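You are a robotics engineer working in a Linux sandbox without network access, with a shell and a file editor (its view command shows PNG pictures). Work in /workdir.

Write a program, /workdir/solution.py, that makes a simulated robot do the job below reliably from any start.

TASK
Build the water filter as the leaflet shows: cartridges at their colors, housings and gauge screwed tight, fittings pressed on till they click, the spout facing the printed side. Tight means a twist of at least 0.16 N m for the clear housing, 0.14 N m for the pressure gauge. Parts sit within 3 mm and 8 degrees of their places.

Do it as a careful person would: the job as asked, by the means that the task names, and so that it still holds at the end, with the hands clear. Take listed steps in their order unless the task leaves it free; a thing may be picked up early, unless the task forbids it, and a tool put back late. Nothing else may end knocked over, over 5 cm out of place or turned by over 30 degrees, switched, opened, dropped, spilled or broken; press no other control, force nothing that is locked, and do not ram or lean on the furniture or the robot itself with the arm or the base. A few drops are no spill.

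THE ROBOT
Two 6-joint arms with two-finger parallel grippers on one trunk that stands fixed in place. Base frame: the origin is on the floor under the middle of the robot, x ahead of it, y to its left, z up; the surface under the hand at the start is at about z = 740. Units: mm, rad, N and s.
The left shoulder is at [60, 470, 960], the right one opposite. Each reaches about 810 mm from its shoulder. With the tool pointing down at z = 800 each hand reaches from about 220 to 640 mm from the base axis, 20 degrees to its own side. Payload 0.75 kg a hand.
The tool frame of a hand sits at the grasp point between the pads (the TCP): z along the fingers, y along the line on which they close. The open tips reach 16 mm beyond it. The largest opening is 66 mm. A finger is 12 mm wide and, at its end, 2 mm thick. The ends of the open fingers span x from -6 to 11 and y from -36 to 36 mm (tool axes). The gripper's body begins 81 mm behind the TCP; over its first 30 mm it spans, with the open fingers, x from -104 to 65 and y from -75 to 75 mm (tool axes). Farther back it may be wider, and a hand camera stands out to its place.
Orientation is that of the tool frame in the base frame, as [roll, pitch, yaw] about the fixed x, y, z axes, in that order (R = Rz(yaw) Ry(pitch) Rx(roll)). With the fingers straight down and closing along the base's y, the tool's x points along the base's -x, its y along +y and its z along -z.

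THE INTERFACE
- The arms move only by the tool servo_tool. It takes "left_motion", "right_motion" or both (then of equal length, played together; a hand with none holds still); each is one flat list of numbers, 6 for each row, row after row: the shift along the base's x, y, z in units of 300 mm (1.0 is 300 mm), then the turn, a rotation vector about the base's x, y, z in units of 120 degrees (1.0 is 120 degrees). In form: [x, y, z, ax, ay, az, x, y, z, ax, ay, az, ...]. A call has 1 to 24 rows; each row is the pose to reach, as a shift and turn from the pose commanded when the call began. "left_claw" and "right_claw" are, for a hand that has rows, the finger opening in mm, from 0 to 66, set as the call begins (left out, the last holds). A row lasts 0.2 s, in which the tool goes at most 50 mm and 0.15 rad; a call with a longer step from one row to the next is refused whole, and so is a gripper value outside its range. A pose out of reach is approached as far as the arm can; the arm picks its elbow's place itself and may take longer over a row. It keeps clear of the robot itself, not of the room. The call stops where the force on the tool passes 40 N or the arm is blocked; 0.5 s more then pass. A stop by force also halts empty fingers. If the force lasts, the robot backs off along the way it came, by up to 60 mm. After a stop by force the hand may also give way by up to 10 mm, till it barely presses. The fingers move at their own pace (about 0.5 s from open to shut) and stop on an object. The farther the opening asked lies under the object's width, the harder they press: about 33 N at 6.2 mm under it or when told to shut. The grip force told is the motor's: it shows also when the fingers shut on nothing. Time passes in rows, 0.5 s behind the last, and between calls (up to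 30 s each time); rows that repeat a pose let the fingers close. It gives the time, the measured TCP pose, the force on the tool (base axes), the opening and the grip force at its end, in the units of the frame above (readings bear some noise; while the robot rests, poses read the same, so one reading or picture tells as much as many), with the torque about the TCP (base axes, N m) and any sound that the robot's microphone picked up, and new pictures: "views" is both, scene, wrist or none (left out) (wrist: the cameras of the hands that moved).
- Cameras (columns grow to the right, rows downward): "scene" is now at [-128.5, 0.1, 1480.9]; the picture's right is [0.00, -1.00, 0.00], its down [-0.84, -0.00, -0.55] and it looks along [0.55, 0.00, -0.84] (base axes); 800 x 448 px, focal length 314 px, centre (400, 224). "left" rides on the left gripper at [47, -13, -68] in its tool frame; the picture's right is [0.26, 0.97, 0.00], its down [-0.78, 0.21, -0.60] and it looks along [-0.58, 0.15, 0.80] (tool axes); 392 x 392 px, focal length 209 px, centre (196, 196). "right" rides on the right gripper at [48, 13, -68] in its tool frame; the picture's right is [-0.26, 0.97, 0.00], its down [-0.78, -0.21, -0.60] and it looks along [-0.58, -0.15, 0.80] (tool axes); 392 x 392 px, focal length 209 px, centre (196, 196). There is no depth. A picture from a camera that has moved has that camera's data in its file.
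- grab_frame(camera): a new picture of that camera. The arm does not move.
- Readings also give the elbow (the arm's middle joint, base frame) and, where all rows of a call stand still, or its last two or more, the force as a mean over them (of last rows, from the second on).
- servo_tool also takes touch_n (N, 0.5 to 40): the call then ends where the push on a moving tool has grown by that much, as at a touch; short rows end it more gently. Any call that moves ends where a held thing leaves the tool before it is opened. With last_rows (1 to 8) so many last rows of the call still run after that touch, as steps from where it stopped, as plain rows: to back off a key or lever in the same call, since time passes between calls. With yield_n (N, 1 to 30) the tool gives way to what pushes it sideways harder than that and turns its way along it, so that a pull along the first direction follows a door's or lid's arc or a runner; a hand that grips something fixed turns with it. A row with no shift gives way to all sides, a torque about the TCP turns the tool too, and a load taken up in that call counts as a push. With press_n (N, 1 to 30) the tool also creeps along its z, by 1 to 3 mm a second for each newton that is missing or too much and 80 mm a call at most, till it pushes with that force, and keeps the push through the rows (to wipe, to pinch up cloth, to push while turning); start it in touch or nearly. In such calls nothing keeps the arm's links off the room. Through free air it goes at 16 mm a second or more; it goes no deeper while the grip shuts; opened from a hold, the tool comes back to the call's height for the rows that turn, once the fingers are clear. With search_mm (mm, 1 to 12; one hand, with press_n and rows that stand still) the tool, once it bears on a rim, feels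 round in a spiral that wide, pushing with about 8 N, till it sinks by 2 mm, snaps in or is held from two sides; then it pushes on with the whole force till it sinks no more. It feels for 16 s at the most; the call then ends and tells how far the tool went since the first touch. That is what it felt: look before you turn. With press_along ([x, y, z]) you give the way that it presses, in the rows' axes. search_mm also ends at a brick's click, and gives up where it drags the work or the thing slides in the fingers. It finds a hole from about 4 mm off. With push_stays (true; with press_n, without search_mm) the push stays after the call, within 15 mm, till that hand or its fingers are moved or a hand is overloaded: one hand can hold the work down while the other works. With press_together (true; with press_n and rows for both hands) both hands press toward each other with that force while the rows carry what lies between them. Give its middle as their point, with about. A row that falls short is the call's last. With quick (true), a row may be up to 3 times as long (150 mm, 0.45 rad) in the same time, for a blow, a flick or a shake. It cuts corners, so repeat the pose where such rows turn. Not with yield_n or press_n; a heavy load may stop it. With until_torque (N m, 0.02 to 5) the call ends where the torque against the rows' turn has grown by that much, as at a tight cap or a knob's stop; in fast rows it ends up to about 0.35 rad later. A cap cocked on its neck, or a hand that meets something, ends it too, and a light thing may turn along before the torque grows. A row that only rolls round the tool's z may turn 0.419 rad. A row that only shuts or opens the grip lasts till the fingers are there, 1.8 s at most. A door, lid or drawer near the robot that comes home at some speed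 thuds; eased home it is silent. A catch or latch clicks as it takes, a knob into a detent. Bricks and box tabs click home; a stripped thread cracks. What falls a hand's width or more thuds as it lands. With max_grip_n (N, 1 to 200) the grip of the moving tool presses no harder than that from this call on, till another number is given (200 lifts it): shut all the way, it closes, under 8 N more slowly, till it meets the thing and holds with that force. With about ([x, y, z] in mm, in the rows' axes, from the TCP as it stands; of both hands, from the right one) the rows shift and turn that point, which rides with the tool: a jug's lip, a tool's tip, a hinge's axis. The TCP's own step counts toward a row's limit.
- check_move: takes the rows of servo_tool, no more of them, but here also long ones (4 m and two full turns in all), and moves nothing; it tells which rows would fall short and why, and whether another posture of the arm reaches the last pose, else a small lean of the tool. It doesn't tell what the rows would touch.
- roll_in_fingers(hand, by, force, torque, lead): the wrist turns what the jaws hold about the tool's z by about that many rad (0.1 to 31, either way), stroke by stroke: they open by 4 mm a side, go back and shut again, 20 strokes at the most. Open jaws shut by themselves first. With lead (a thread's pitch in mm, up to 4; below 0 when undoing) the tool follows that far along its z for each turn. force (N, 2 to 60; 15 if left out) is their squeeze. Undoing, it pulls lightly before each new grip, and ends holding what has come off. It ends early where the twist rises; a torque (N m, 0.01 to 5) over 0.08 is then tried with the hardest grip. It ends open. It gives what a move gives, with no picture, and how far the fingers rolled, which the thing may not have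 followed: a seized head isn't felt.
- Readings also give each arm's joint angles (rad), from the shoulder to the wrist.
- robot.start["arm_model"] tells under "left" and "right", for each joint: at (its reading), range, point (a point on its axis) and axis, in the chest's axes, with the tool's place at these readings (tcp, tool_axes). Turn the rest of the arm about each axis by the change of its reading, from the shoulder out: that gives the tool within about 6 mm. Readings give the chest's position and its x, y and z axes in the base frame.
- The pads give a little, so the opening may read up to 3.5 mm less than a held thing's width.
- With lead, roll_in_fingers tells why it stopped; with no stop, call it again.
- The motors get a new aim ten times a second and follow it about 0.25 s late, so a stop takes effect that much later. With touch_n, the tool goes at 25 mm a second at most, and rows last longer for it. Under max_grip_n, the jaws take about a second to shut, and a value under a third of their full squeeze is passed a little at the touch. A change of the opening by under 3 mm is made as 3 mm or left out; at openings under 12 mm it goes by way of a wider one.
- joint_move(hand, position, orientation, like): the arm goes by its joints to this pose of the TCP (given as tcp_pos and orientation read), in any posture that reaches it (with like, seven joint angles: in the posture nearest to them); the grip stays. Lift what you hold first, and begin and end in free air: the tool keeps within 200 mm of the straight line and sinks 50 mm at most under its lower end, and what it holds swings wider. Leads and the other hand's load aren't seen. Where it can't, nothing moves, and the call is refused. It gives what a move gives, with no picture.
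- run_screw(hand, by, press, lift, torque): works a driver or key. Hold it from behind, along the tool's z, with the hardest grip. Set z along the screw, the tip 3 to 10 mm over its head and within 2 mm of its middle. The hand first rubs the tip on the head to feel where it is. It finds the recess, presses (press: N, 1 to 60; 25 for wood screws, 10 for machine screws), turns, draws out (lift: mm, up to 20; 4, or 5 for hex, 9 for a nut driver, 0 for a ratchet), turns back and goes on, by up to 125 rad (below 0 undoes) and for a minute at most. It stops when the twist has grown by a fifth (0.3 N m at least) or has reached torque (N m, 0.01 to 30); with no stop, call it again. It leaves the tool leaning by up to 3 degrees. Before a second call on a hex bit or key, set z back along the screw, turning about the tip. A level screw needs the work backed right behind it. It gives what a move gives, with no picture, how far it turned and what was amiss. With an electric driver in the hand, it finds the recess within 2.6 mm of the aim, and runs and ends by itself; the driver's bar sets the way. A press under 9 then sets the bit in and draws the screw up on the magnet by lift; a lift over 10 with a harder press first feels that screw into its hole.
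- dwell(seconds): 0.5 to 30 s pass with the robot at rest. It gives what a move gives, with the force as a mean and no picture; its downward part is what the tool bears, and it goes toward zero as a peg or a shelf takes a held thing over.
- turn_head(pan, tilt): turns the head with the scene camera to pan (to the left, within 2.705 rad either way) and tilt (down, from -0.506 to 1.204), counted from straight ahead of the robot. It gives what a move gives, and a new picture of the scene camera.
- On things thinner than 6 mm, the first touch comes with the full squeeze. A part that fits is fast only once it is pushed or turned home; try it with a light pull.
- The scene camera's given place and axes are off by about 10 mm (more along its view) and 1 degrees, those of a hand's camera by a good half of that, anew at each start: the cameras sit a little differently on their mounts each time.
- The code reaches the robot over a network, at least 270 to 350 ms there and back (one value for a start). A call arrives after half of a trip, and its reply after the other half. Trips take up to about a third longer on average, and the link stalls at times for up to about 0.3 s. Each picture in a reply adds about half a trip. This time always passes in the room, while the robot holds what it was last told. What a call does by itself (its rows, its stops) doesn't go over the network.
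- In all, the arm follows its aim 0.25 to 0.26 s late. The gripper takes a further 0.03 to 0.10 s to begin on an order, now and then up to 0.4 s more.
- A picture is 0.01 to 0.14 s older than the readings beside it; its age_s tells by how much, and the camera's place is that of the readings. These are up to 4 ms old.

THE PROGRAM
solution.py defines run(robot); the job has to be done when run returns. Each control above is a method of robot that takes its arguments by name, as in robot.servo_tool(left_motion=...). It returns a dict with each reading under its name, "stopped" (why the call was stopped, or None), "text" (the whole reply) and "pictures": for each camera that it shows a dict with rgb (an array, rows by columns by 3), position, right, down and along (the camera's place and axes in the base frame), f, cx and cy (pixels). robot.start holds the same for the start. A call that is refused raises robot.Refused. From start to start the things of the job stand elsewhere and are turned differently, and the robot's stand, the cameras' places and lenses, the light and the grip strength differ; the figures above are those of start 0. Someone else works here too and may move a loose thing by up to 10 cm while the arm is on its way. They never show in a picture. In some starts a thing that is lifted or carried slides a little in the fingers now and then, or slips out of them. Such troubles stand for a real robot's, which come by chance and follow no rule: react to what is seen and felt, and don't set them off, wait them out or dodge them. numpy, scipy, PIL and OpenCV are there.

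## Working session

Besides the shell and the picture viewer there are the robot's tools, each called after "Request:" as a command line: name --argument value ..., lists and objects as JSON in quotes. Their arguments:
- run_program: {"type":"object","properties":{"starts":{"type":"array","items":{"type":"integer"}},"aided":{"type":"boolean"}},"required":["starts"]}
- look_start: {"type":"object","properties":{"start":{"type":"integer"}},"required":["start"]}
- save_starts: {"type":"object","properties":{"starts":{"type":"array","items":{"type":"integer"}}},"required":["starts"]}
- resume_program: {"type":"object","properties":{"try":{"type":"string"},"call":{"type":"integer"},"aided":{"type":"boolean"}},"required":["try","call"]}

Start 0 reads:
clock: 0.0
left_tcp_pos: [317.1, 158.7, 1034.8]
left_orientation: [3.133, -0.007, -3.141]
left_ft_force: [-0.2, 0.3, -0.3]
left_wrist_torque: [0.04, 0.03, -0.01]
left_gripper_width: 66.0
left_grasp_force: 0.1
left_joint angles: [0.88, 0.159, 0.0, 1.452, 0.0, 1.543, 0.88]
left_elbow: [128.0, 387.9, 1246.9]
right_tcp_pos: [277.4, -83.7, 1062.7]
right_orientation: [-3.129, -0.007, -3.141]
right_ft_force: [-0.7, -0.8, -1.4]
right_wrist_torque: [0.02, 0.01, -0.03]
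right_gripper_width: 66.0
right_grasp_force: 0.1
right_joint angles: [1.058, 0.309, 0.0, 1.145, 0.0, 1.702, 1.056]
right_elbow: [133.1, -341.2, 1228.1]
chest position: [-0.1, 0.0, 960.0]
chest axes: [[1.0, -0.0002, 0.0], [0.0002, 1.0, 0.0], [0.0, 0.0, 1.0]]
head pan, tilt: [0.002, 0.99]
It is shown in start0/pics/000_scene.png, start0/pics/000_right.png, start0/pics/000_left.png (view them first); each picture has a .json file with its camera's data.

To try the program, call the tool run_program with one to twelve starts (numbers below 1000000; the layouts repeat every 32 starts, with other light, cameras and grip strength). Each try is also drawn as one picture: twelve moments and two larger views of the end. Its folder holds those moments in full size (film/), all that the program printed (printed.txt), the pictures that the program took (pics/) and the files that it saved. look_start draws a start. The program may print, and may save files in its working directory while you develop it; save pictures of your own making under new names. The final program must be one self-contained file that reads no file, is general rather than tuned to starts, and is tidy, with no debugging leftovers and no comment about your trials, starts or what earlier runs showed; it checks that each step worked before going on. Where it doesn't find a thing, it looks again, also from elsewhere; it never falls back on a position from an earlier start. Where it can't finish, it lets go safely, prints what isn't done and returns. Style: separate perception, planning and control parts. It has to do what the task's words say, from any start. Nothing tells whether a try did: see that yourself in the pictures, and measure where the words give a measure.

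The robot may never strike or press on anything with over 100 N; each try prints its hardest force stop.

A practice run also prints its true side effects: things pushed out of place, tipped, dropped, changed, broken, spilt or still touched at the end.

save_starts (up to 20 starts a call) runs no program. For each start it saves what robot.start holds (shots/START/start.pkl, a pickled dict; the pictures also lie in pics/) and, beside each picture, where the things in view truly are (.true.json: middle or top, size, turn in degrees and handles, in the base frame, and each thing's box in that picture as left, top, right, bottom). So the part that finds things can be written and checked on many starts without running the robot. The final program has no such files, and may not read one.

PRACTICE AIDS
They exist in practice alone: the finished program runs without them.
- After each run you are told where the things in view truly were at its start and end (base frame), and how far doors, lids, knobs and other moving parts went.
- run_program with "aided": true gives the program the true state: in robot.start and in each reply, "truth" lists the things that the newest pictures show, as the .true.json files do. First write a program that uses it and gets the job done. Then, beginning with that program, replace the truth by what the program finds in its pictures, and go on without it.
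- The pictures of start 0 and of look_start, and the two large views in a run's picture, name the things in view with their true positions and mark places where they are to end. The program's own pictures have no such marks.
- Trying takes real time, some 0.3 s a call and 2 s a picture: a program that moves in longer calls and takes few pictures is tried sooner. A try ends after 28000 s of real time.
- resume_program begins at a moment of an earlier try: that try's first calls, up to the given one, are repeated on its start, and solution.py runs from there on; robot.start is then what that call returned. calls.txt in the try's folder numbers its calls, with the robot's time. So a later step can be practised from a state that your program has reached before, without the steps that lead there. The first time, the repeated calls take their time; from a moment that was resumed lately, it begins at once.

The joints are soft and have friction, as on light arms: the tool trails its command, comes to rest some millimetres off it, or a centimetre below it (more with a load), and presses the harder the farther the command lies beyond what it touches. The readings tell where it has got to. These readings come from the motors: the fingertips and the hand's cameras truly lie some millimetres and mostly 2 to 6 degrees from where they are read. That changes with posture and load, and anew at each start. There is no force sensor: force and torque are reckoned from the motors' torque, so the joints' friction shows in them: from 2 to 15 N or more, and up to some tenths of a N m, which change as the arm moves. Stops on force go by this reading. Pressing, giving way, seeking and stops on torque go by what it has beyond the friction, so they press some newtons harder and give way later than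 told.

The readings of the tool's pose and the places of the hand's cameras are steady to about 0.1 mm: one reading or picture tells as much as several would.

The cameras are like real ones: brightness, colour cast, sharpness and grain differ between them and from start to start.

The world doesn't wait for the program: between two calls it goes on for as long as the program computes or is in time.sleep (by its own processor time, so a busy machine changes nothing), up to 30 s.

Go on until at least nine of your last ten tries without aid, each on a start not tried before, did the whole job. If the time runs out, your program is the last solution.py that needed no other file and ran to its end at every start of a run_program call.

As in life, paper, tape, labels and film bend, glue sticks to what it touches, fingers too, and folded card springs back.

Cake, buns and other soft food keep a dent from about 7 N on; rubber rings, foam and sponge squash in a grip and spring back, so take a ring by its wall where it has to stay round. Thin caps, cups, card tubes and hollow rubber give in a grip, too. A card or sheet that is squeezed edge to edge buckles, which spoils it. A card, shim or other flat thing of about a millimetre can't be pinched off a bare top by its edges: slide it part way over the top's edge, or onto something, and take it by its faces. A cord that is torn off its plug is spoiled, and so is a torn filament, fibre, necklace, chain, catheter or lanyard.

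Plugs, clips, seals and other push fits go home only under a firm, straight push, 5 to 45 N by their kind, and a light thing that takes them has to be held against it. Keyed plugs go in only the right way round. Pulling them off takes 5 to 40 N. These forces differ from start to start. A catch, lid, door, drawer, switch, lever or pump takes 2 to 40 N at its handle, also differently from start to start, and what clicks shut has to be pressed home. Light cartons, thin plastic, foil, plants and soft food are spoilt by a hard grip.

```bash
cd /workdir; ls -laR . | head -50; cat start0/pics/*.json; nproc; free -g; python3 -c "import sys, numpy, scipy, cv2, PIL; print(sys.version, numpy.__version__, scipy.__version__, cv2.__version__, PIL.__version__)"
```

```text
.:
total 16
drwxr-xr-x  4 agent agent 4096 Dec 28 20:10 .
drwxr-xr-x 22 root  root  4096 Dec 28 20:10 ..
drwxr-xr-x  2 agent agent 4096 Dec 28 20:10 pics
drwxr-xr-x  3 agent agent 4096 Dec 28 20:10 start0

./pics:
total 8
drwxr-xr-x 2 agent agent 4096 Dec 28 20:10 .
drwxr-xr-x 4 agent agent 4096 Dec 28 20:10 ..

./start0:
total 12
drwxr-xr-x 3 agent agent 4096 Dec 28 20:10 .
drwxr-xr-x 4 agent agent 4096 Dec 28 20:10 ..
drwxr-xr-x 2 agent agent 4096 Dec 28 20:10 pics

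./start0/pics:
total 1016
drwxr-xr-x 2 agent agent   4096 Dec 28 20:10 .
drwxr-xr-x 3 agent agent   4096 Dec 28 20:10 ..
-rw-r--r-- 1 agent agent    195 Jan  1  1970 000_left.json
-rw-r--r-- 1 agent agent 233288 Jan  1  1970 000_left.png
-rw-r--r-- 1 agent agent    197 Jan  1  1970 000_right.json
-rw-r--r-- 1 agent agent 251373 Jan  1  1970 000_right.png
-rw-r--r-- 1 agent agent    191 Jan  1  1970 000_scene.json
-rw-r--r-- 1 agent agent 531336 Jan  1  1970 000_scene.png
{"position": [270.4, 145.5, 1101.7], "right": [-0.2568, 0.9664, 0.0096], "down": [0.7794, 0.2012, 0.5933], "along": [0.5715, 0.1599, -0.805], "f": 208.6, "cx": 196.0, "cy": 196.0, "age_s": 0.043}{"position": [230.2, -69.8, 1131.2], "right": [0.2552, 0.9668, -0.0144], "down": [0.7797, -0.197, 0.5944], "along": [0.5719, -0.1629, -0.8041], "f": 208.6, "cx": 196.0, "cy": 196.0, "age_s": 0.044}{"position": [-128.5, 0.1, 1480.9], "right": [0.0012, -1.0, 0.0], "down": [-0.8359, -0.001, -0.5489], "along": [0.5489, 0.0007, -0.8359], "f": 314.1, "cx": 400.0, "cy": 224.0, "age_s": 0.036}2
               total        used        free      shared  buff/cache   available
Mem:               3           0           3           0           0           3
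Swap:              0           0           0
3.13.15 (main, Aug  5 2026, 12:25:43) [GCC 15.3.0] 2.3.5 1.16.1 4.12.0 12.3.0
```

View /workdir/start0/pics/000_scene.png

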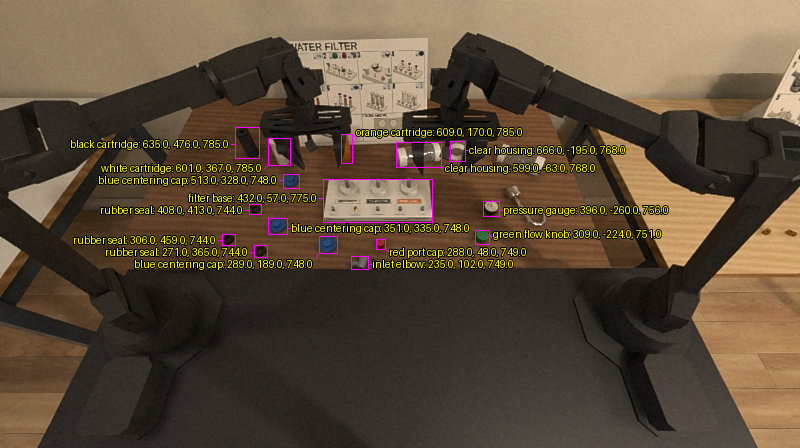

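View /workdir/start0/pics/000_left.png

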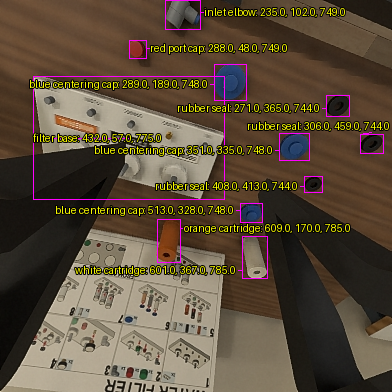

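View /workdir/start0/pics/000_right.png

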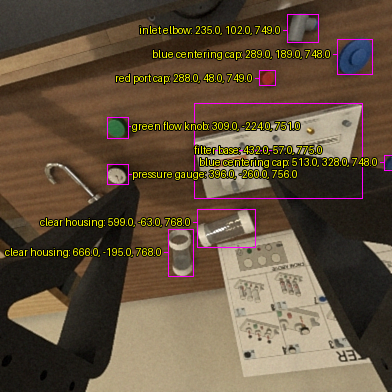

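Request:
save_starts --starts '[0,1,2,3,4,5,6,7,8,9,10,11,12,13,14,15,16,17,18,19]'

```text
shots/0: start.pkl, pics/000_scene.true.json, pics/000_right.true.json, pics/000_left.true.json
shots/1: start.pkl, pics/000_scene.true.json, pics/000_right.true.json, pics/000_left.true.json
shots/2: start.pkl, pics/000_scene.true.json, pics/000_right.true.json, pics/000_left.true.json
shots/3: start.pkl, pics/000_scene.true.json, pics/000_right.true.json, pics/000_left.true.json
shots/4: start.pkl, pics/000_scene.true.json, pics/000_right.true.json, pics/000_left.true.json
shots/5: start.pkl, pics/000_scene.true.json, pics/000_right.true.json, pics/000_left.true.json
shots/6: start.pkl, pics/000_scene.true.json, pics/000_right.true.json, pics/000_left.true.json
shots/7: start.pkl, pics/000_scene.true.json, pics/000_right.true.json, pics/000_left.true.json
shots/8: start.pkl, pics/000_scene.true.json, pics/000_right.true.json, pics/000_left.true.json
shots/9: start.pkl, pics/000_scene.true.json, pics/000_right.true.json, pics/000_left.true.json
shots/10: start.pkl, pics/000_scene.true.json, pics/000_right.true.json, pics/000_left.true.json
shots/11: start.pkl, pics/000_scene.true.json, pics/000_right.true.json, pics/000_left.true.json
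shots/12: start.pkl, pics/000_scene.true.json, pics/000_right.true.json, pics/000_left.true.json
shots/13: start.pkl, pics/000_scene.true.json, pics/000_right.true.json, pics/000_left.true.json
shots/14: start.pkl, pics/000_scene.true.json, pics/000_right.true.json, pics/000_left.true.json
shots/15: start.pkl, pics/000_scene.true.json, pics/000_right.true.json, pics/000_left.true.json
shots/16: start.pkl, pics/000_scene.true.json, pics/000_right.true.json, pics/000_left.true.json
shots/17: start.pkl, pics/000_scene.true.json, pics/000_right.true.json, pics/000_left.true.json
shots/18: start.pkl, pics/000_scene.true.json, pics/000_right.true.json, pics/000_left.true.json
shots/19: start.pkl, pics/000_scene.true.json, pics/000_right.true.json, pics/000_left.true.json
```

Request:
look_start --start 1

```text
clock: 0.0
left_tcp_pos: [337.2, 108.1, 1042.2]
left_orientation: [3.133, -0.009, 3.14]
left_ft_force: [0.5, -0.4, 0.4]
left_wrist_torque: [0.04, 0.05, -0.04]
left_gripper_width: 66.0
left_grasp_force: 0.0
left_joint angles: [0.916, 0.351, 0.0, 1.152, 0.002, 1.653, 0.915]
left_elbow: [157.0, 344.0, 1220.9]
right_tcp_pos: [385.1, -162.1, 962.0]
right_orientation: [-3.134, -0.009, -3.142]
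right_ft_force: [0.0, 0.3, -0.1]
right_wrist_torque: [-0.05, 0.03, 0.0]
right_gripper_width: 66.0
right_grasp_force: 0.0
right_joint angles: [0.757, 0.34, 0.0, 1.435, 0.002, 1.377, 0.756]
right_elbow: [174.1, -363.1, 1223.1]
chest position: [0.0, -0.0, 960.0]
chest axes: [[1.0, -0.0002, 0.0], [0.0002, 1.0, 0.0], [0.0, 0.0, 1.0]]
head pan, tilt: [0.215, 1.018]
pictures: runs/002_start1/pics/000_scene.png, runs/002_start1/pics/000_right.png, runs/002_start1/pics/000_left.png
```

```bash
cd /workdir; ls -R shots/0 runs; cat shots/0/pics/000_scene.true.json; echo; python3 -c "
import pickle
s=pickle.load(open('shots/0/start.pkl','rb'))
for k,v in s.items():
    if k=='pictures': 
        for c,p in v.items(): print(c,{a:(b if a!='rgb' else b.shape) for a,b in p.items()})
    else: print(k,':',v)
"
```

```text
runs:
002_start1

runs/002_start1:
pics

runs/002_start1/pics:
000_left.json
000_left.png
000_right.json
000_right.png
000_scene.json
000_scene.png

shots/0:
pics
start.pkl

shots/0/pics:
000_left.json
000_left.png
000_left.true.json
000_right.json
000_right.png
000_right.true.json
000_scene.json
000_scene.png
000_scene.true.json
{"time_s": 0.0, "things": [{"name": "filter base", "centre": [432.0, 57.0, 775.0], "size": [300.0, 136.0, 70.0], "yaw": -90.0, "tilt": 0, "foot_top_z": [740.0, 810.0], "box": [323, 179, 432, 222]}, {"name": "rubber seal", "centre": [306.0, 459.0, 744.0], "size": [30.0, 29.0, 9.0], "yaw": -147.0, "tilt": 0, "foot_top_z": [740.0, 749.0], "box": [222, 234, 235, 245]}, {"name": "white cartridge", "centre": [601.0, 367.0, 785.0], "size": [40.0, 40.0, 90.0], "yaw": 104.0, "tilt": 0, "foot_top_z": [740.0, 830.0], "box": [268, 138, 290, 165]}, {"name": "blue centering cap", "centre": [289.0, 189.0, 748.0], "size": [47.0, 47.0, 17.0], "yaw": -48.0, "tilt":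 0, "foot_top_z": [740.0, 757.0], "box": [319, 236, 337, 253]}, {"name": "rubber seal", "centre": [408.0, 413.0, 744.0], "size": [30.0, 29.0, 9.0], "yaw": 44.0, "tilt": 0, "foot_top_z": [740.0, 749.0], "box": [249, 204, 261, 214]}, {"name": "black cartridge", "centre": [635.0, 476.0, 785.0], "size": [40.0, 40.0, 90.0], "yaw": 85.0, "tilt": 0, "foot_top_z": [740.0, 830.0], "box": [235, 127, 259, 158]}, {"name": "blue centering cap", "centre": [351.0, 335.0, 748.0], "size": [47.0, 47.0, 17.0], "yaw": -115.0, "tilt": 0, "foot_top_z": [740.0, 757.0], "box": [268, 218, 287, 234]}, {"name": "rubber seal", "centre": [271.0, 365.0, 744.0], "size": [30.0, 29.0, 9.0], "yaw": 120.0, "tilt": 0, "foot_top_z": [740.0, 749.0], "box": [254, 245, 267, 257]}, {"name": "orange cartridge", "centre": [609.0, 170.0, 785.0], "size": [40.0, 40.0, 90.0], "yaw": -153.0, "tilt": 0, "foot_top_z": [740.0, 830.0], "box": [341, 134, 352, 163]}, {"name": "blue centering cap", "centre": [513.0, 328.0, 748.0], "size": [47.0, 47.0, 17.0], "yaw": 21.0, "tilt": 0, "foot_top_z": [740.0, 757.0], "box": [283, 174, 299, 188]}, {"name": "inlet elbow", "centre": [235.0, 102.0, 749.0], "size": [38.0, 21.0, 30.0], "yaw": -106.0, "tilt": 91, "foot_top_z": [736.0, 763.0], "box": [351, 256, 368, 269]}, {"name": "red port cap", "centre": [288.0, 48.0, 749.0], "size": [20.0, 20.0, 19.0], "yaw": -126.0, "tilt": 0, "foot_top_z": [740.0, 759.0], "box": [376, 239, 385, 249]}, {"name": "green flow knob", "centre": [309.0, -224.0, 751.0], "size": [32.0, 32.0, 22.0], "yaw": -172.0, "tilt": 0, "foot_top_z": [740.0, 762.0], "box": [475, 230, 489, 244]}, {"name": "pressure gauge", "centre": [396.0, -260.0, 756.0], "size": [40.0, 40.0, 32.0], "yaw": 146.0, "tilt": 0, "foot_top_z": [740.0, 772.0], "box": [483, 201, 499, 216]}, {"name":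 "clear housing", "centre": [599.0, -63.0, 768.0], "size": [57.0, 57.0, 131.0], "yaw": 103.0, "tilt": 90, "foot_top_z": [740.0, 797.0], "box": [396, 142, 441, 167]}, {"name": "clear housing", "centre": [666.0, -195.0, 768.0], "size": [57.0, 57.0, 131.0], "yaw": -10.0, "tilt": 90, "foot_top_z": [740.0, 797.0], "box": [450, 141, 465, 161]}]}
stopped : None
text : clock: 0.0
left_tcp_pos: [317.1, 158.7, 1034.8]
left_orientation: [3.133, -0.007, -3.141]
left_ft_force: [-0.2, 0.3, -0.3]
left_wrist_torque: [0.04, 0.03, -0.01]
left_gripper_width: 66.0
left_grasp_force: 0.1
left_joint angles: [0.88, 0.159, 0.0, 1.452, 0.0, 1.543, 0.88]
left_elbow: [128.0, 387.9, 1246.9]
right_tcp_pos: [277.4, -83.7, 1062.7]
right_orientation: [-3.129, -0.007, -3.141]
right_ft_force: [-0.7, -0.8, -1.4]
right_wrist_torque: [0.02, 0.01, -0.03]
right_gripper_width: 66.0
right_grasp_force: 0.1
right_joint angles: [1.058, 0.309, 0.0, 1.145, 0.0, 1.702, 1.056]
right_elbow: [133.1, -341.2, 1228.1]
chest position: [-0.1, 0.0, 960.0]
chest axes: [[1.0, -0.0002, 0.0], [0.0002, 1.0, 0.0], [0.0, 0.0, 1.0]]
head pan, tilt: [0.002, 0.99]
clock : 0.0
left_tcp_pos : [317.1, 158.7, 1034.8]
left_orientation : [3.133, -0.007, -3.141]
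left_ft_force : [-0.2, 0.3, -0.3]
left_wrist_torque : [0.04, 0.03, -0.01]
left_gripper_width : 66.0
left_grasp_force : 0.1
left_joint angles : [0.88, 0.159, 0.0, 1.452, 0.0, 1.543, 0.88]
left_elbow : [128.0, 387.9, 1246.9]
right_tcp_pos : [277.4, -83.7, 1062.7]
right_orientation : [-3.129, -0.007, -3.141]
right_ft_force : [-0.7, -0.8, -1.4]
right_wrist_torque : [0.02, 0.01, -0.03]
right_gripper_width : 66.0
right_grasp_force : 0.1
right_joint angles : [1.058, 0.309, 0.0, 1.145, 0.0, 1.702, 1.056]
right_elbow : [133.1, -341.2, 1228.1]
chest position : [-0.1, 0.0, 960.0]
chest axes : [[1.0, -0.0002, 0.0], [0.0002, 1.0, 0.0], [0.0, 0.0, 1.0]]
head pan, tilt : [0.002, 0.99]
scene {'position': array([-1.2850e+02,  1.0000e-01,  1.4809e+03]), 'right': array([ 0.0012, -1.    ,  0.    ]), 'down': array([-0.8359, -0.001 , -0.5489]), 'along': array([ 5.489e-01,  7.000e-04, -8.359e-01]), 'f': 314.1, 'cx': 400.0, 'cy': 224.0, 'age_s': 0.036, 'rgb': (448, 800, 3)}
right {'position': array([ 230.2,  -69.8, 1131.2]), 'right': array([ 0.2552,  0.9668, -0.0144]), 'down': array([ 0.7797, -0.197 ,  0.5944]), 'along': array([ 0.5719, -0.1629, -0.8041]), 'f': 208.6, 'cx': 196.0, 'cy': 196.0, 'age_s': 0.044, 'rgb': (392, 392, 3)}
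left {'position': array([ 270.4,  145.5, 1101.7]), 'right': array([-0.2568,  0.9664,  0.0096]), 'down': array([0.7794, 0.2012, 0.5933]), 'along': array([ 0.5715,  0.1599, -0.805 ]), 'f': 208.6, 'cx': 196.0, 'cy': 196.0, 'age_s': 0.043, 'rgb': (392, 392, 3)}
arm_model : {'left': {'at': [0.88052, 0.159, 0.0, 1.45246, 0.00017, 1.542, 0.87982], 'range': [[-3.05433, 3.05433], [-1.81514, 1.22173], [0.0, 0.0], [0.03491, 3.10669], [-3.05433, 3.05433], [-1.8326, 2.19911], [-3.05433, 3.05433]], 'point': [[60.0, 470.0, -48.0], [60.0, 470.0, 0.0], [60.0, 470.0, 0.0], [127.7, 388.0, 286.8], [254.9, 233.9, 278.6], [318.6, 156.9, 274.6], [317.7, 157.9, 169.8]], 'axis': [[0.0, 0.0, -1.0], [0.7711, 0.6368, 0.0], [0.0, 0.0, 0.0], [0.7711, 0.6368, 0.0], [-0.6362, 0.7704, 0.0408], [0.7711, 0.6368, -0.0002], [0.0078, -0.0091, 0.9999]], 'slides': [False, False, False, False, False, False, False], 'tcp': [317.1, 158.7, 74.8], 'tool_axes': [[-1.0, -0.0002, 0.007], [-0.0002, 1.0, 0.0091], [-0.007, 0.0091, -0.9999]]}, 'right': {'at': [1.05784, 0.3098, 0.0, 1.14424, 0.00017, 1.70222, 1.05662], 'range': [[-3.05433, 3.05433], [-1.81514, 1.22173], [0.0, 0.0], [0.03491, 3.10669], [-3.05433, 3.05433], [-1.8326, 2.19911], [-3.05433, 3.05433]], 'point': [[60.0, -470.0, -48.1], [60.0, -470.0, 0.0], [60.0, -470.0, 0.0], [132.7, -340.9, 267.6], [230.2, -167.8, 290.9], [278.9, -81.3, 302.5], [278.2, -82.6, 197.8]], 'axis': [[0.0, 0.0, 1.0], [-0.8713, 0.4908, 0.0], [0.0, 0.0, 0.0], [-0.8713, 0.4908, 0.0], [0.4874, 0.8654, 0.1165], [-0.8713, 0.4907, 0.0002], [-0.0074, -0.0127, -0.9999]], 'slides': [False, False, False, False, False, False, False], 'tcp': [277.5, -83.8, 102.8], 'tool_axes': [[-1.0, -0.0005, 0.0066], [-0.0005, 0.9999, -0.0127], [-0.0066, -0.0127, -0.9999]]}}
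```

Request:
save_starts --starts '[20,21,22,23,24,25,26,27,28,29,30,31]'

```text
shots/20: start.pkl, pics/000_scene.true.json, pics/000_right.true.json, pics/000_left.true.json
shots/21: start.pkl, pics/000_scene.true.json, pics/000_right.true.json, pics/000_left.true.json
shots/22: start.pkl, pics/000_scene.true.json, pics/000_right.true.json, pics/000_left.true.json
shots/23: start.pkl, pics/000_scene.true.json, pics/000_right.true.json, pics/000_left.true.json
shots/24: start.pkl, pics/000_scene.true.json, pics/000_right.true.json, pics/000_left.true.json
shots/25: start.pkl, pics/000_scene.true.json, pics/000_right.true.json, pics/000_left.true.json
shots/26: start.pkl, pics/000_scene.true.json, pics/000_right.true.json, pics/000_left.true.json
shots/27: start.pkl, pics/000_scene.true.json, pics/000_right.true.json, pics/000_left.true.json
shots/28: start.pkl, pics/000_scene.true.json, pics/000_right.true.json, pics/000_left.true.json
shots/29: start.pkl, pics/000_scene.true.json, pics/000_right.true.json, pics/000_left.true.json
shots/30: start.pkl, pics/000_scene.true.json, pics/000_right.true.json, pics/000_left.true.json
shots/31: start.pkl, pics/000_scene.true.json, pics/000_right.true.json, pics/000_left.true.json
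```

View /workdir/runs/002_start1/pics/000_scene.png

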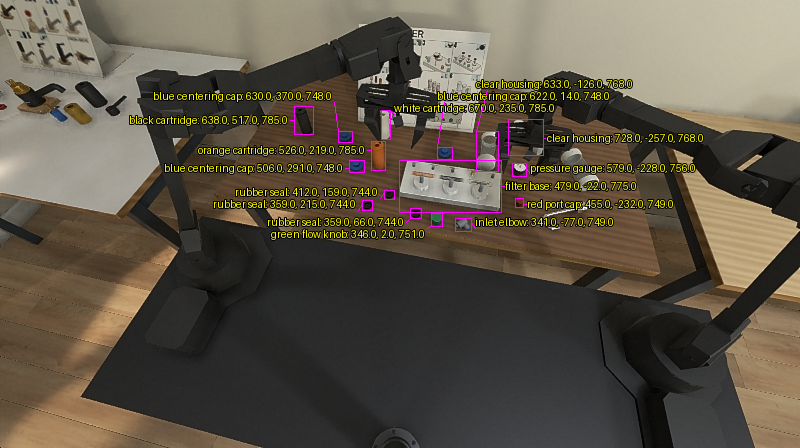

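```bash
cd /workdir; cat > tab.py <<'E'
import json,glob,collections
allt={}
for s in range(32):
    d={}
    for c in ['scene','left','right']:
        for t in json.load(open(f'shots/{s}/pics/000_{c}.true.json'))['things']:
            d[(t['name'],tuple(t['centre']))]=t
    allt[s]=d
by=collections.defaultdict(list)
for s,d in allt.items():
    for k,t in d.items(): by[t['name']].append((s,t))
for n,l in by.items():
    print('==',n,len(l), set(tuple(t['size']) for s,t in l), set(k for s,t in l for k in t.keys()))
    print('   ', '; '.join(f"{s}:{int(t['centre'][0])},{int(t['centre'][1])},{int(t['centre'][2])} y{int(t['yaw'])} t{t['tilt']}" for s,t in l))
E
python3 tab.py
```

```text
== filter base 32 {(300.0, 136.0, 70.0)} {'foot_top_z', 'box', 'size', 'yaw', 'name', 'tilt', 'centre'}
    0:432,57,775 y-90 t0; 1:479,-22,775 y90 t0; 2:483,32,775 y-11 t0; 3:429,-41,775 y175 t0; 4:523,120,775 y-92 t0; 5:498,158,775 y88 t0; 6:370,-18,775 y120 t0; 7:405,0,775 y-90 t0; 8:491,57,775 y69 t0; 9:502,-12,775 y-176 t0; 10:443,-2,775 y106 t0; 11:437,0,775 y-87 t0; 12:455,50,775 y-90 t0; 13:505,0,775 y-90 t0; 14:318,-28,775 y-83 t0; 15:389,25,775 y-85 t0; 16:459,88,775 y-59 t0; 17:486,169,775 y85 t0; 18:403,4,775 y-123 t0; 19:448,115,775 y-92 t0; 20:455,50,775 y-90 t0; 21:512,135,775 y-92 t0; 22:462,1,775 y-91 t0; 23:596,-73,775 y110 t0; 24:378,1,775 y143 t0; 25:378,88,775 y-28 t0; 26:540,-39,775 y97 t0; 27:587,48,775 y100 t0; 28:453,-36,775 y-165 t0; 29:496,24,775 y107 t0; 30:542,-45,775 y-92 t0; 31:472,178,775 y-96 t0
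== rubber seal 94 {(30.0, 29.0, 9.0)} {'foot_top_z', 'box', 'size', 'yaw', 'name', 'tilt', 'centre'}
    0:306,459,744 y-147 t0; 0:408,413,744 y44 t0; 0:271,365,744 y120 t0; 1:359,66,744 y-109 t0; 1:412,159,744 y-4 t0; 1:359,215,744 y110 t0; 2:337,189,744 y138 t0; 2:399,189,744 y178 t0; 2:547,668,744 y33 t0; 3:589,182,744 y-179 t0; 3:426,349,744 y-48 t0; 3:272,230,744 y73 t0; 4:657,518,744 y173 t0; 4:437,370,744 y133 t0; 4:313,219,744 y38 t0; 5:306,224,744 y-114 t0; 5:341,329,744 y37 t0; 5:336,428,744 y52 t0; 6:370,363,744 y-166 t0; 6:347,288,744 y-158 t0; 6:470,469,744 y118 t0; 7:210,-20,744 y-129 t0; 7:531,56,744 y-39 t0; 7:426,308,744 y46 t0; 8:566,282,744 y41 t0; 8:355,334,744 y176 t0; 8:353,537,744 y-151 t0; 9:534,296,744 y-33 t0; 9:380,410,744 y7 t0; 9:643,402,744 y-138 t0; 10:296,280,744 y-107 t0; 10:654,364,744 y-139 t0; 10:359,321,744 y76 t0; 11:489,236,744 y-36 t0; 11:360,383,744 y121 t0; 11:610,206,744 y156 t0; 12:347,-11,744 y79 t0; 12:258,240,744 y80 t0; 12:387,366,744 y141 t0; 13:378,120,744 y35 t0; 13:403,200,744 y-11 t0; 13:540,330,744 y-35 t0; 14:443,195,744 y-82 t0; 14:300,332,744 y-113 t0; 14:609,380,744 y165 t0; 15:254,138,744 y90 t0; 15:338,282,744 y-156 t0; 15:283,376,744 y-114 t0; 16:268,98,744 y179 t0; 16:375,293,744 y-5 t0; 16:508,460,744 y-54 t0; 17:363,332,744 y-168 t0; 17:303,365,744 y108 t0; 18:206,203,744 y-3 t0; 18:257,261,744 y36 t0; 18:239,341,744 y107 t0; 19:540,345,744 y87 t0; 19:273,552,744 y108 t0; 19:306,96,744 y176 t0; 20:291,412,744 y-119 t0; 20:569,114,744 y118 t0; 20:336,121,744 y-102 t0; 21:538,510,744 y-124 t0; 21:376,163,744 y92 t0; 21:384,350,744 y41 t0; 22:271,50,744 y-179 t0; 22:335,107,744 y-79 t0; 22:258,240,744 y-37 t0; 23:394,-130,744 y-85 t0; 23:731,343,744 y131 t0; 23:380,199,744 y135 t0; 24:324,274,744 y-154 t0; 24:315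,196,744 y-123 t0; 24:615,498,744 y-75 t0; 25:448,262,744 y35 t0; 25:360,516,744 y79 t0; 25:300,344,744 y74 t0; 26:314,323,744 y-40 t0; 26:578,265,744 y-153 t0; 26:409,-43,744 y110 t0; 27:376,177,744 y31 t0; 27:385,267,744 y-160 t0; 27:572,523,744 y-92 t0; 28:374,283,744 y-102 t0; 28:343,440,744 y-105 t0; 29:236,290,744 y-5 t0; 29:440,242,744 y11 t0; 29:379,287,744 y36 t0; 30:309,210,744 y24 t0; 30:647,424,744 y64 t0; 30:659,203,744 y47 t0; 31:501,537,744 y-122 t0; 31:281,205,744 y74 t0; 31:478,481,744 y-27 t0
== white cartridge 32 {(40.0, 40.0, 90.0)} {'foot_top_z', 'size', 'yaw', 'name', 'tilt', 'centre'}
    0:601,367,785 y104 t0; 1:670,235,785 y-91 t0; 2:437,535,785 y54 t0; 3:389,231,785 y-54 t0; 4:343,369,785 y178 t0; 5:578,425,785 y167 t0; 6:366,208,785 y-15 t0; 7:536,408,785 y-148 t0; 8:485,462,785 y-145 t0; 9:458,320,785 y-48 t0; 10:646,243,785 y107 t0; 11:511,328,785 y-73 t0; 12:445,393,785 y5 t0; 13:529,258,785 y-161 t0; 14:368,220,785 y138 t0; 15:489,358,785 y5 t0; 16:370,439,785 y-162 t0; 17:382,465,785 y75 t0; 18:338,284,785 y60 t0; 19:460,394,785 y26 t0; 20:407,356,785 y-68 t0; 21:598,434,785 y167 t0; 22:415,279,785 y134 t0; 23:588,249,785 y-102 t0; 24:665,283,785 y177 t0; 25:434,363,785 y43 t0; 26:636,181,785 y-160 t0; 27:640,387,785 y84 t0; 28:451,247,785 y-162 t0; 29:654,239,785 y87 t0; 30:555,203,785 y-13 t0; 31:608,432,785 y-149 t0
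== blue centering cap 96 {(47.0, 47.0, 17.0)} {'foot_top_z', 'box', 'size', 'yaw', 'name', 'tilt', 'centre'}
    0:289,189,748 y-48 t0; 0:351,335,748 y-115 t0; 0:513,328,748 y21 t0; 1:622,14,748 y171 t0; 1:506,291,748 y7 t0; 1:630,370,748 y87 t0; 2:479,275,748 y50 t0; 2:363,299,748 y68 t0; 2:323,569,748 y-141 t0; 3:269,103,748 y14 t0; 3:523,255,748 y-27 t0; 3:518,345,748 y-41 t0; 4:522,448,748 y21 t0; 4:390,236,748 y-153 t0; 4:359,554,748 y-95 t0; 5:426,389,748 y-157 t0; 5:373,159,748 y98 t0; 5:382,543,748 y109 t0; 6:281,256,748 y158 t0; 6:461,193,748 y64 t0; 6:629,341,748 y-168 t0; 7:279,168,748 y-92 t0; 7:249,53,748 y-30 t0; 7:362,215,748 y117 t0; 8:317,204,748 y-58 t0; 8:272,131,748 y2 t0; 8:450,577,748 y34 t0; 9:651,146,748 y-126 t0; 9:753,391,748 y50 t0; 9:426,153,748 y59 t0; 10:607,-30,748 y-11 t0; 10:581,448,748 y-35 t0; 10:356,484,748 y-131 t0; 11:294,43,748 y-155 t0; 11:329,311,748 y173 t0; 11:437,407,748 y148 t0; 12:596,29,748 y140 t0; 12:409,481,748 y-38 t0; 12:285,151,748 y33 t0; 13:382,7,748 y-123 t0; 13:609,351,748 y56 t0; 13:356,493,748 y4 t0; 14:262,246,748 y66 t0; 14:624,293,748 y125 t0; 14:499,410,748 y-9 t0; 15:249,-38,748 y-164 t0; 15:428,237,748 y22 t0; 15:235,82,748 y88 t0; 16:287,511,748 y72 t0; 16:362,538,748 y-109 t0; 16:286,440,748 y83 t0; 17:334,263,748 y12 t0; 17:627,349,748 y101 t0; 17:517,495,748 y171 t0; 18:214,-25,748 y171 t0; 18:425,334,748 y-12 t0; 18:319,410,748 y-113 t0; 19:262,336,748 y27 t0; 19:586,74,748 y-146 t0; 19:435,472,748 y99 t0; 20:551,248,748 y78 t0; 20:420,498,748 y-168 t0; 20:284,194,748 y-119 t0; 21:421,582,748 y28 t0; 21:357,262,748 y73 t0; 21:454,343,748 y-169 t0; 22:467,464,748 y158 t0; 22:294,175,748 y91 t0; 22:516,279,748 y151 t0; 23:508,198,748 y117 t0; 23:425,122,748 y115 t0; 23:486,389,748 y176 t0; 24:595,-65,748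 y99 t0; 24:283,339,748 y-13 t0; 24:330,450,748 y-23 t0; 25:309,267,748 y-113 t0; 25:352,445,748 y-159 t0; 25:627,476,748 y-94 t0; 26:427,195,748 y141 t0; 26:281,-34,748 y40 t0; 26:423,281,748 y41 t0; 27:383,99,748 y70 t0; 27:558,291,748 y-111 t0; 27:455,404,748 y-68 t0; 28:657,388,748 y161 t0; 28:468,122,748 y78 t0; 28:626,311,748 y87 t0; 29:317,20,748 y-5 t0; 29:291,88,748 y0 t0; 29:302,189,748 y-76 t0; 30:382,-53,748 y-167 t0; 30:518,301,748 y105 t0; 30:372,285,748 y-135 t0; 31:327,341,748 y131 t0; 31:279,589,748 y135 t0; 31:239,350,748 y103 t0
== black cartridge 32 {(40.0, 40.0, 90.0)} {'foot_top_z', 'size', 'yaw', 'name', 'tilt', 'centre'}
    0:635,476,785 y85 t0; 1:638,517,785 y-148 t0; 2:661,556,785 y-9 t0; 3:266,304,785 y88 t0; 4:395,479,785 y2 t0; 5:668,489,785 y129 t0; 6:507,336,785 y95 t0; 7:395,480,785 y50 t0; 8:580,454,785 y36 t0; 9:676,314,785 y-109 t0; 10:664,430,785 y59 t0; 11:643,368,785 y-64 t0; 12:632,392,785 y63 t0; 13:378,386,785 y106 t0; 14:489,301,785 y-2 t0; 15:516,516,785 y87 t0; 16:497,390,785 y89 t0; 17:703,510,785 y-88 t0; 18:632,289,785 y-89 t0; 19:551,492,785 y-56 t0; 20:641,279,785 y76 t0; 21:656,524,785 y-118 t0; 22:532,353,785 y24 t0; 23:594,374,785 y87 t0; 24:486,367,785 y119 t0; 25:569,390,785 y132 t0; 26:504,356,785 y125 t0; 27:729,476,785 y162 t0; 28:516,374,785 y-132 t0; 29:503,416,785 y-80 t0; 30:623,279,785 y-8 t0; 31:305,508,785 y108 t0
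== orange cartridge 32 {(40.0, 40.0, 90.0)} {'foot_top_z', 'box', 'size', 'yaw', 'name', 'tilt', 'centre'}
    0:609,170,785 y-153 t0; 1:526,219,785 y51 t0; 2:619,349,785 y136 t0; 3:497,165,785 y-12 t0; 4:542,321,785 y146 t0; 5:661,291,785 y37 t0; 6:585,136,785 y163 t0; 7:444,224,785 y-64 t0; 8:536,380,785 y-95 t0; 9:521,171,785 y-18 t0; 10:451,286,785 y-110 t0; 11:380,224,785 y110 t0; 12:458,285,785 y-87 t0; 13:629,185,785 y-150 t0; 14:496,144,785 y-179 t0; 15:519,253,785 y-68 t0; 16:471,304,785 y-40 t0; 17:546,377,785 y-66 t0; 18:456,213,785 y-163 t0; 19:356,317,785 y-54 t0; 20:433,259,785 y-7 t0; 21:629,283,785 y40 t0; 22:375,207,785 y28 t0; 23:682,225,785 y122 t0; 24:396,280,785 y111 t0; 25:512,277,785 y-146 t0; 26:564,204,785 y-17 t0; 27:665,296,785 y-41 t0; 28:570,203,785 y-18 t0; 29:528,237,785 y-114 t0; 30:403,118,785 y171 t0; 31:499,399,785 y-5 t0
== inlet elbow 32 {(38.0, 21.0, 30.0)} {'foot_top_z', 'box', 'size', 'yaw', 'name', 'tilt', 'centre'}
    0:235,102,749 y-106 t91; 1:341,-77,749 y48 t91; 2:459,207,749 y-16 t91; 3:361,-155,749 y-10 t91; 4:354,77,749 y-113 t91; 5:292,95,749 y75 t91; 6:262,-286,749 y101 t91; 7:261,-419,749 y130 t91; 8:323,-194,749 y-139 t91; 9:690,-185,749 y83 t91; 10:482,-232,749 y-84 t91; 11:462,-448,749 y168 t91; 12:241,-100,749 y78 t91; 13:292,-77,749 y74 t91; 14:473,-370,749 y90 t91; 15:239,-187,749 y96 t91; 16:369,-379,749 y102 t91; 17:637,192,749 y-86 t91; 18:217,-197,749 y145 t91; 19:705,-182,749 y147 t91; 20:330,43,749 y-47 t91; 21:336,109,749 y159 t91; 22:415,-440,749 y50 t91; 23:653,-462,749 y-110 t91; 24:386,-216,749 y172 t91; 25:446,-116,749 y-60 t91; 26:396,-182,749 y11 t91; 27:327,11,749 y23 t91; 28:627,-390,749 y-9 t91; 29:430,-206,749 y-31 t91; 30:429,-155,749 y-133 t91; 31:336,38,749 y107 t91
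== red port cap 32 {(20.0, 20.0, 19.0)} {'foot_top_z', 'box', 'size', 'yaw', 'name', 'tilt', 'centre'}
    0:288,48,749 y-126 t0; 1:455,-232,749 y-111 t0; 2:292,-270,749 y-154 t0; 3:245,-256,749 y28 t0; 4:587,-379,749 y-92 t0; 5:371,74,749 y23 t0; 6:360,-450,749 y6 t0; 7:271,-88,749 y-156 t0; 8:456,-394,749 y-125 t0; 9:464,-318,749 y10 t0; 10:723,-426,749 y151 t0; 11:315,-232,749 y-159 t0; 12:260,-272,749 y-22 t0; 13:378,-189,749 y29 t0; 14:343,-220,749 y-88 t0; 15:528,-24,749 y28 t0; 16:392,-118,749 y-99 t0; 17:321,-150,749 y-113 t0; 18:242,-323,749 y11 t0; 19:290,152,749 y-42 t0; 20:248,-313,749 y57 t0; 21:495,-131,749 y-86 t0; 22:340,-309,749 y107 t0; 23:374,-273,749 y165 t0; 24:290,-335,749 y175 t0; 25:292,-74,749 y158 t0; 26:635,-384,749 y89 t0; 27:451,-40,749 y-117 t0; 28:450,-341,749 y-87 t0; 29:345,-129,749 y-66 t0; 30:305,-82,749 y-140 t0; 31:365,-145,749 y24 t0
== green flow knob 32 {(32.0, 32.0, 22.0)} {'foot_top_z', 'box', 'size', 'yaw', 'name', 'tilt', 'centre'}
    0:309,-224,751 y-172 t0; 1:346,2,751 y5 t0; 2:323,-192,751 y-170 t0; 3:288,-187,751 y-142 t0; 4:587,-269,751 y177 t0; 5:379,-3,751 y65 t0; 6:485,-419,751 y44 t0; 7:237,-156,751 y-91 t0; 8:253,49,751 y-13 t0; 9:429,-149,751 y135 t0; 10:363,-365,751 y16 t0; 11:298,-66,751 y132 t0; 12:661,-337,751 y57 t0; 13:381,-253,751 y-82 t0; 14:267,-296,751 y-30 t0; 15:532,-200,751 y-150 t0; 16:267,40,751 y-132 t0; 17:423,-361,751 y-123 t0; 18:387,-233,751 y-61 t0; 19:270,-15,751 y97 t0; 20:330,-91,751 y150 t0; 21:314,-30,751 y159 t0; 22:323,-108,751 y-123 t0; 23:406,-14,751 y-162 t0; 24:464,-447,751 y-102 t0; 25:349,-150,751 y-164 t0; 26:298,-282,751 y-29 t0; 27:393,0,751 y25 t0; 28:479,-187,751 y-2 t0; 29:363,-325,751 y-116 t0; 30:320,-376,751 y61 t0; 31:390,-88,751 y144 t0
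== pressure gauge 32 {(40.0, 40.0, 32.0)} {'foot_top_z', 'box', 'size', 'yaw', 'name', 'tilt', 'centre'}
    0:396,-260,756 y146 t0; 1:579,-228,756 y129 t0; 2:435,-111,756 y-16 t0; 3:502,-337,756 y-65 t0; 4:390,-101,756 y74 t0; 5:403,-75,756 y-178 t0; 6:326,-313,756 y-70 t0; 7:379,-280,756 y125 t0; 8:392,-188,756 y56 t0; 9:408,-284,756 y-50 t0; 10:375,-268,756 y-169 t0; 11:382,-241,756 y165 t0; 12:309,-212,756 y94 t0; 13:480,-298,756 y-81 t0; 14:388,-283,756 y-39 t0; 15:354,-305,756 y163 t0; 16:304,-170,756 y56 t0; 17:406,-74,756 y-180 t0; 18:316,-249,756 y-32 t0; 19:274,-217,756 y-38 t0; 20:302,-252,756 y-123 t0; 21:427,-126,756 y5 t0; 22:454,-288,756 y52 t0; 23:437,-240,756 y94 t0; 24:439,-322,756 y104 t0; 25:480,-253,756 y-112 t0; 26:473,-417,756 y-102 t0; 27:368,-257,756 y30 t0; 28:621,-303,756 y-38 t0; 29:303,-255,756 y113 t0; 30:321,-285,756 y92 t0; 31:307,-94,756 y-38 t0
== clear housing 66 {(57.0, 57.0, 131.0)} {'foot_top_z', 'box', 'size', 'yaw', 'name', 'tilt', 'centre'}
    0:599,-63,768 y103 t90; 0:666,-195,768 y-10 t90; 1:633,-126,768 y176 t90; 1:728,-257,768 y-133 t90; 2:706,-150,768 y137 t90; 2:545,-154,768 y-75 t90; 3:554,-209,768 y50 t90; 3:651,-329,768 y-170 t90; 4:537,-83,768 y175 t90; 4:684,-195,768 y58 t90; 5:587,-69,768 y-158 t90; 5:644,-173,768 y175 t90; 6:547,-230,768 y0 t90; 6:498,-310,768 y167 t90; 7:477,-238,768 y79 t90; 7:603,-324,768 y-46 t90; 8:489,-167,805 y11 t0; 8:639,-219,768 y-177 t90; 9:556,-214,768 y24 t90; 9:574,-311,768 y3 t90; 10:598,-143,805 y-81 t0; 10:574,-338,768 y-49 t90; 11:559,-135,768 y140 t90; 11:502,-348,768 y41 t90; 12:527,-164,768 y161 t90; 12:456,-283,768 y-23 t90; 13:589,-224,768 y-116 t90; 13:499,-227,805 y-80 t0; 14:498,-151,768 y101 t90; 14:489,-295,805 y-87 t0; 15:423,-221,768 y173 t90; 15:535,-363,768 y-43 t90; 16:624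,-130,768 y6 t90; 16:667,-224,768 y-179 t90; 17:517,-82,768 y-13 t90; 17:679,-118,768 y70 t90; 17:676,-259,768 y153 t90; 18:534,-264,768 y-90 t90; 18:460,-316,805 y-87 t0; 19:400,-132,768 y-51 t90; 19:561,-166,768 y108 t90; 20:667,-263,768 y171 t90; 20:488,-167,805 y-125 t0; 21:657,-100,768 y11 t90; 21:690,-211,768 y-163 t90; 22:599,-219,768 y168 t90; 22:638,-353,768 y148 t90; 23:644,-285,768 y163 t90; 23:581,-379,768 y10 t90; 24:520,-211,768 y-164 t90; 24:562,-303,768 y164 t90; 25:652,-178,768 y-4 t90; 25:663,-307,768 y137 t90; 26:473,-274,768 y177 t90; 26:640,-303,805 y-82 t0; 27:541,-192,805 y-104 t0; 27:687,-281,768 y56 t90; 28:662,-219,768 y-9 t90; 28:515,-294,768 y90 t90; 28:755,-425,768 y-140 t90; 29:542,-217,768 y58 t90; 29:593,-369,768 y-87 t90; 30:506,-282,768 y97 t90; 30:504,-417,768 y13 t90; 31:524,-23,768 y143 t90; 31:580,-168,768 y-14 t90
```

```bash
cd /workdir; mkdir -p v; python3 -c "
from PIL import Image
im=Image.open('shots/0/pics/000_scene.png').crop((200,20,600,290)).resize((1600,1080),Image.LANCZOS); im.save('v/a.png')
im=Image.open('shots/0/pics/000_left.png').rotate(180).resize((1176,1176),Image.LANCZOS); im.save('v/b.png')
"
```

```text
(no output)
```

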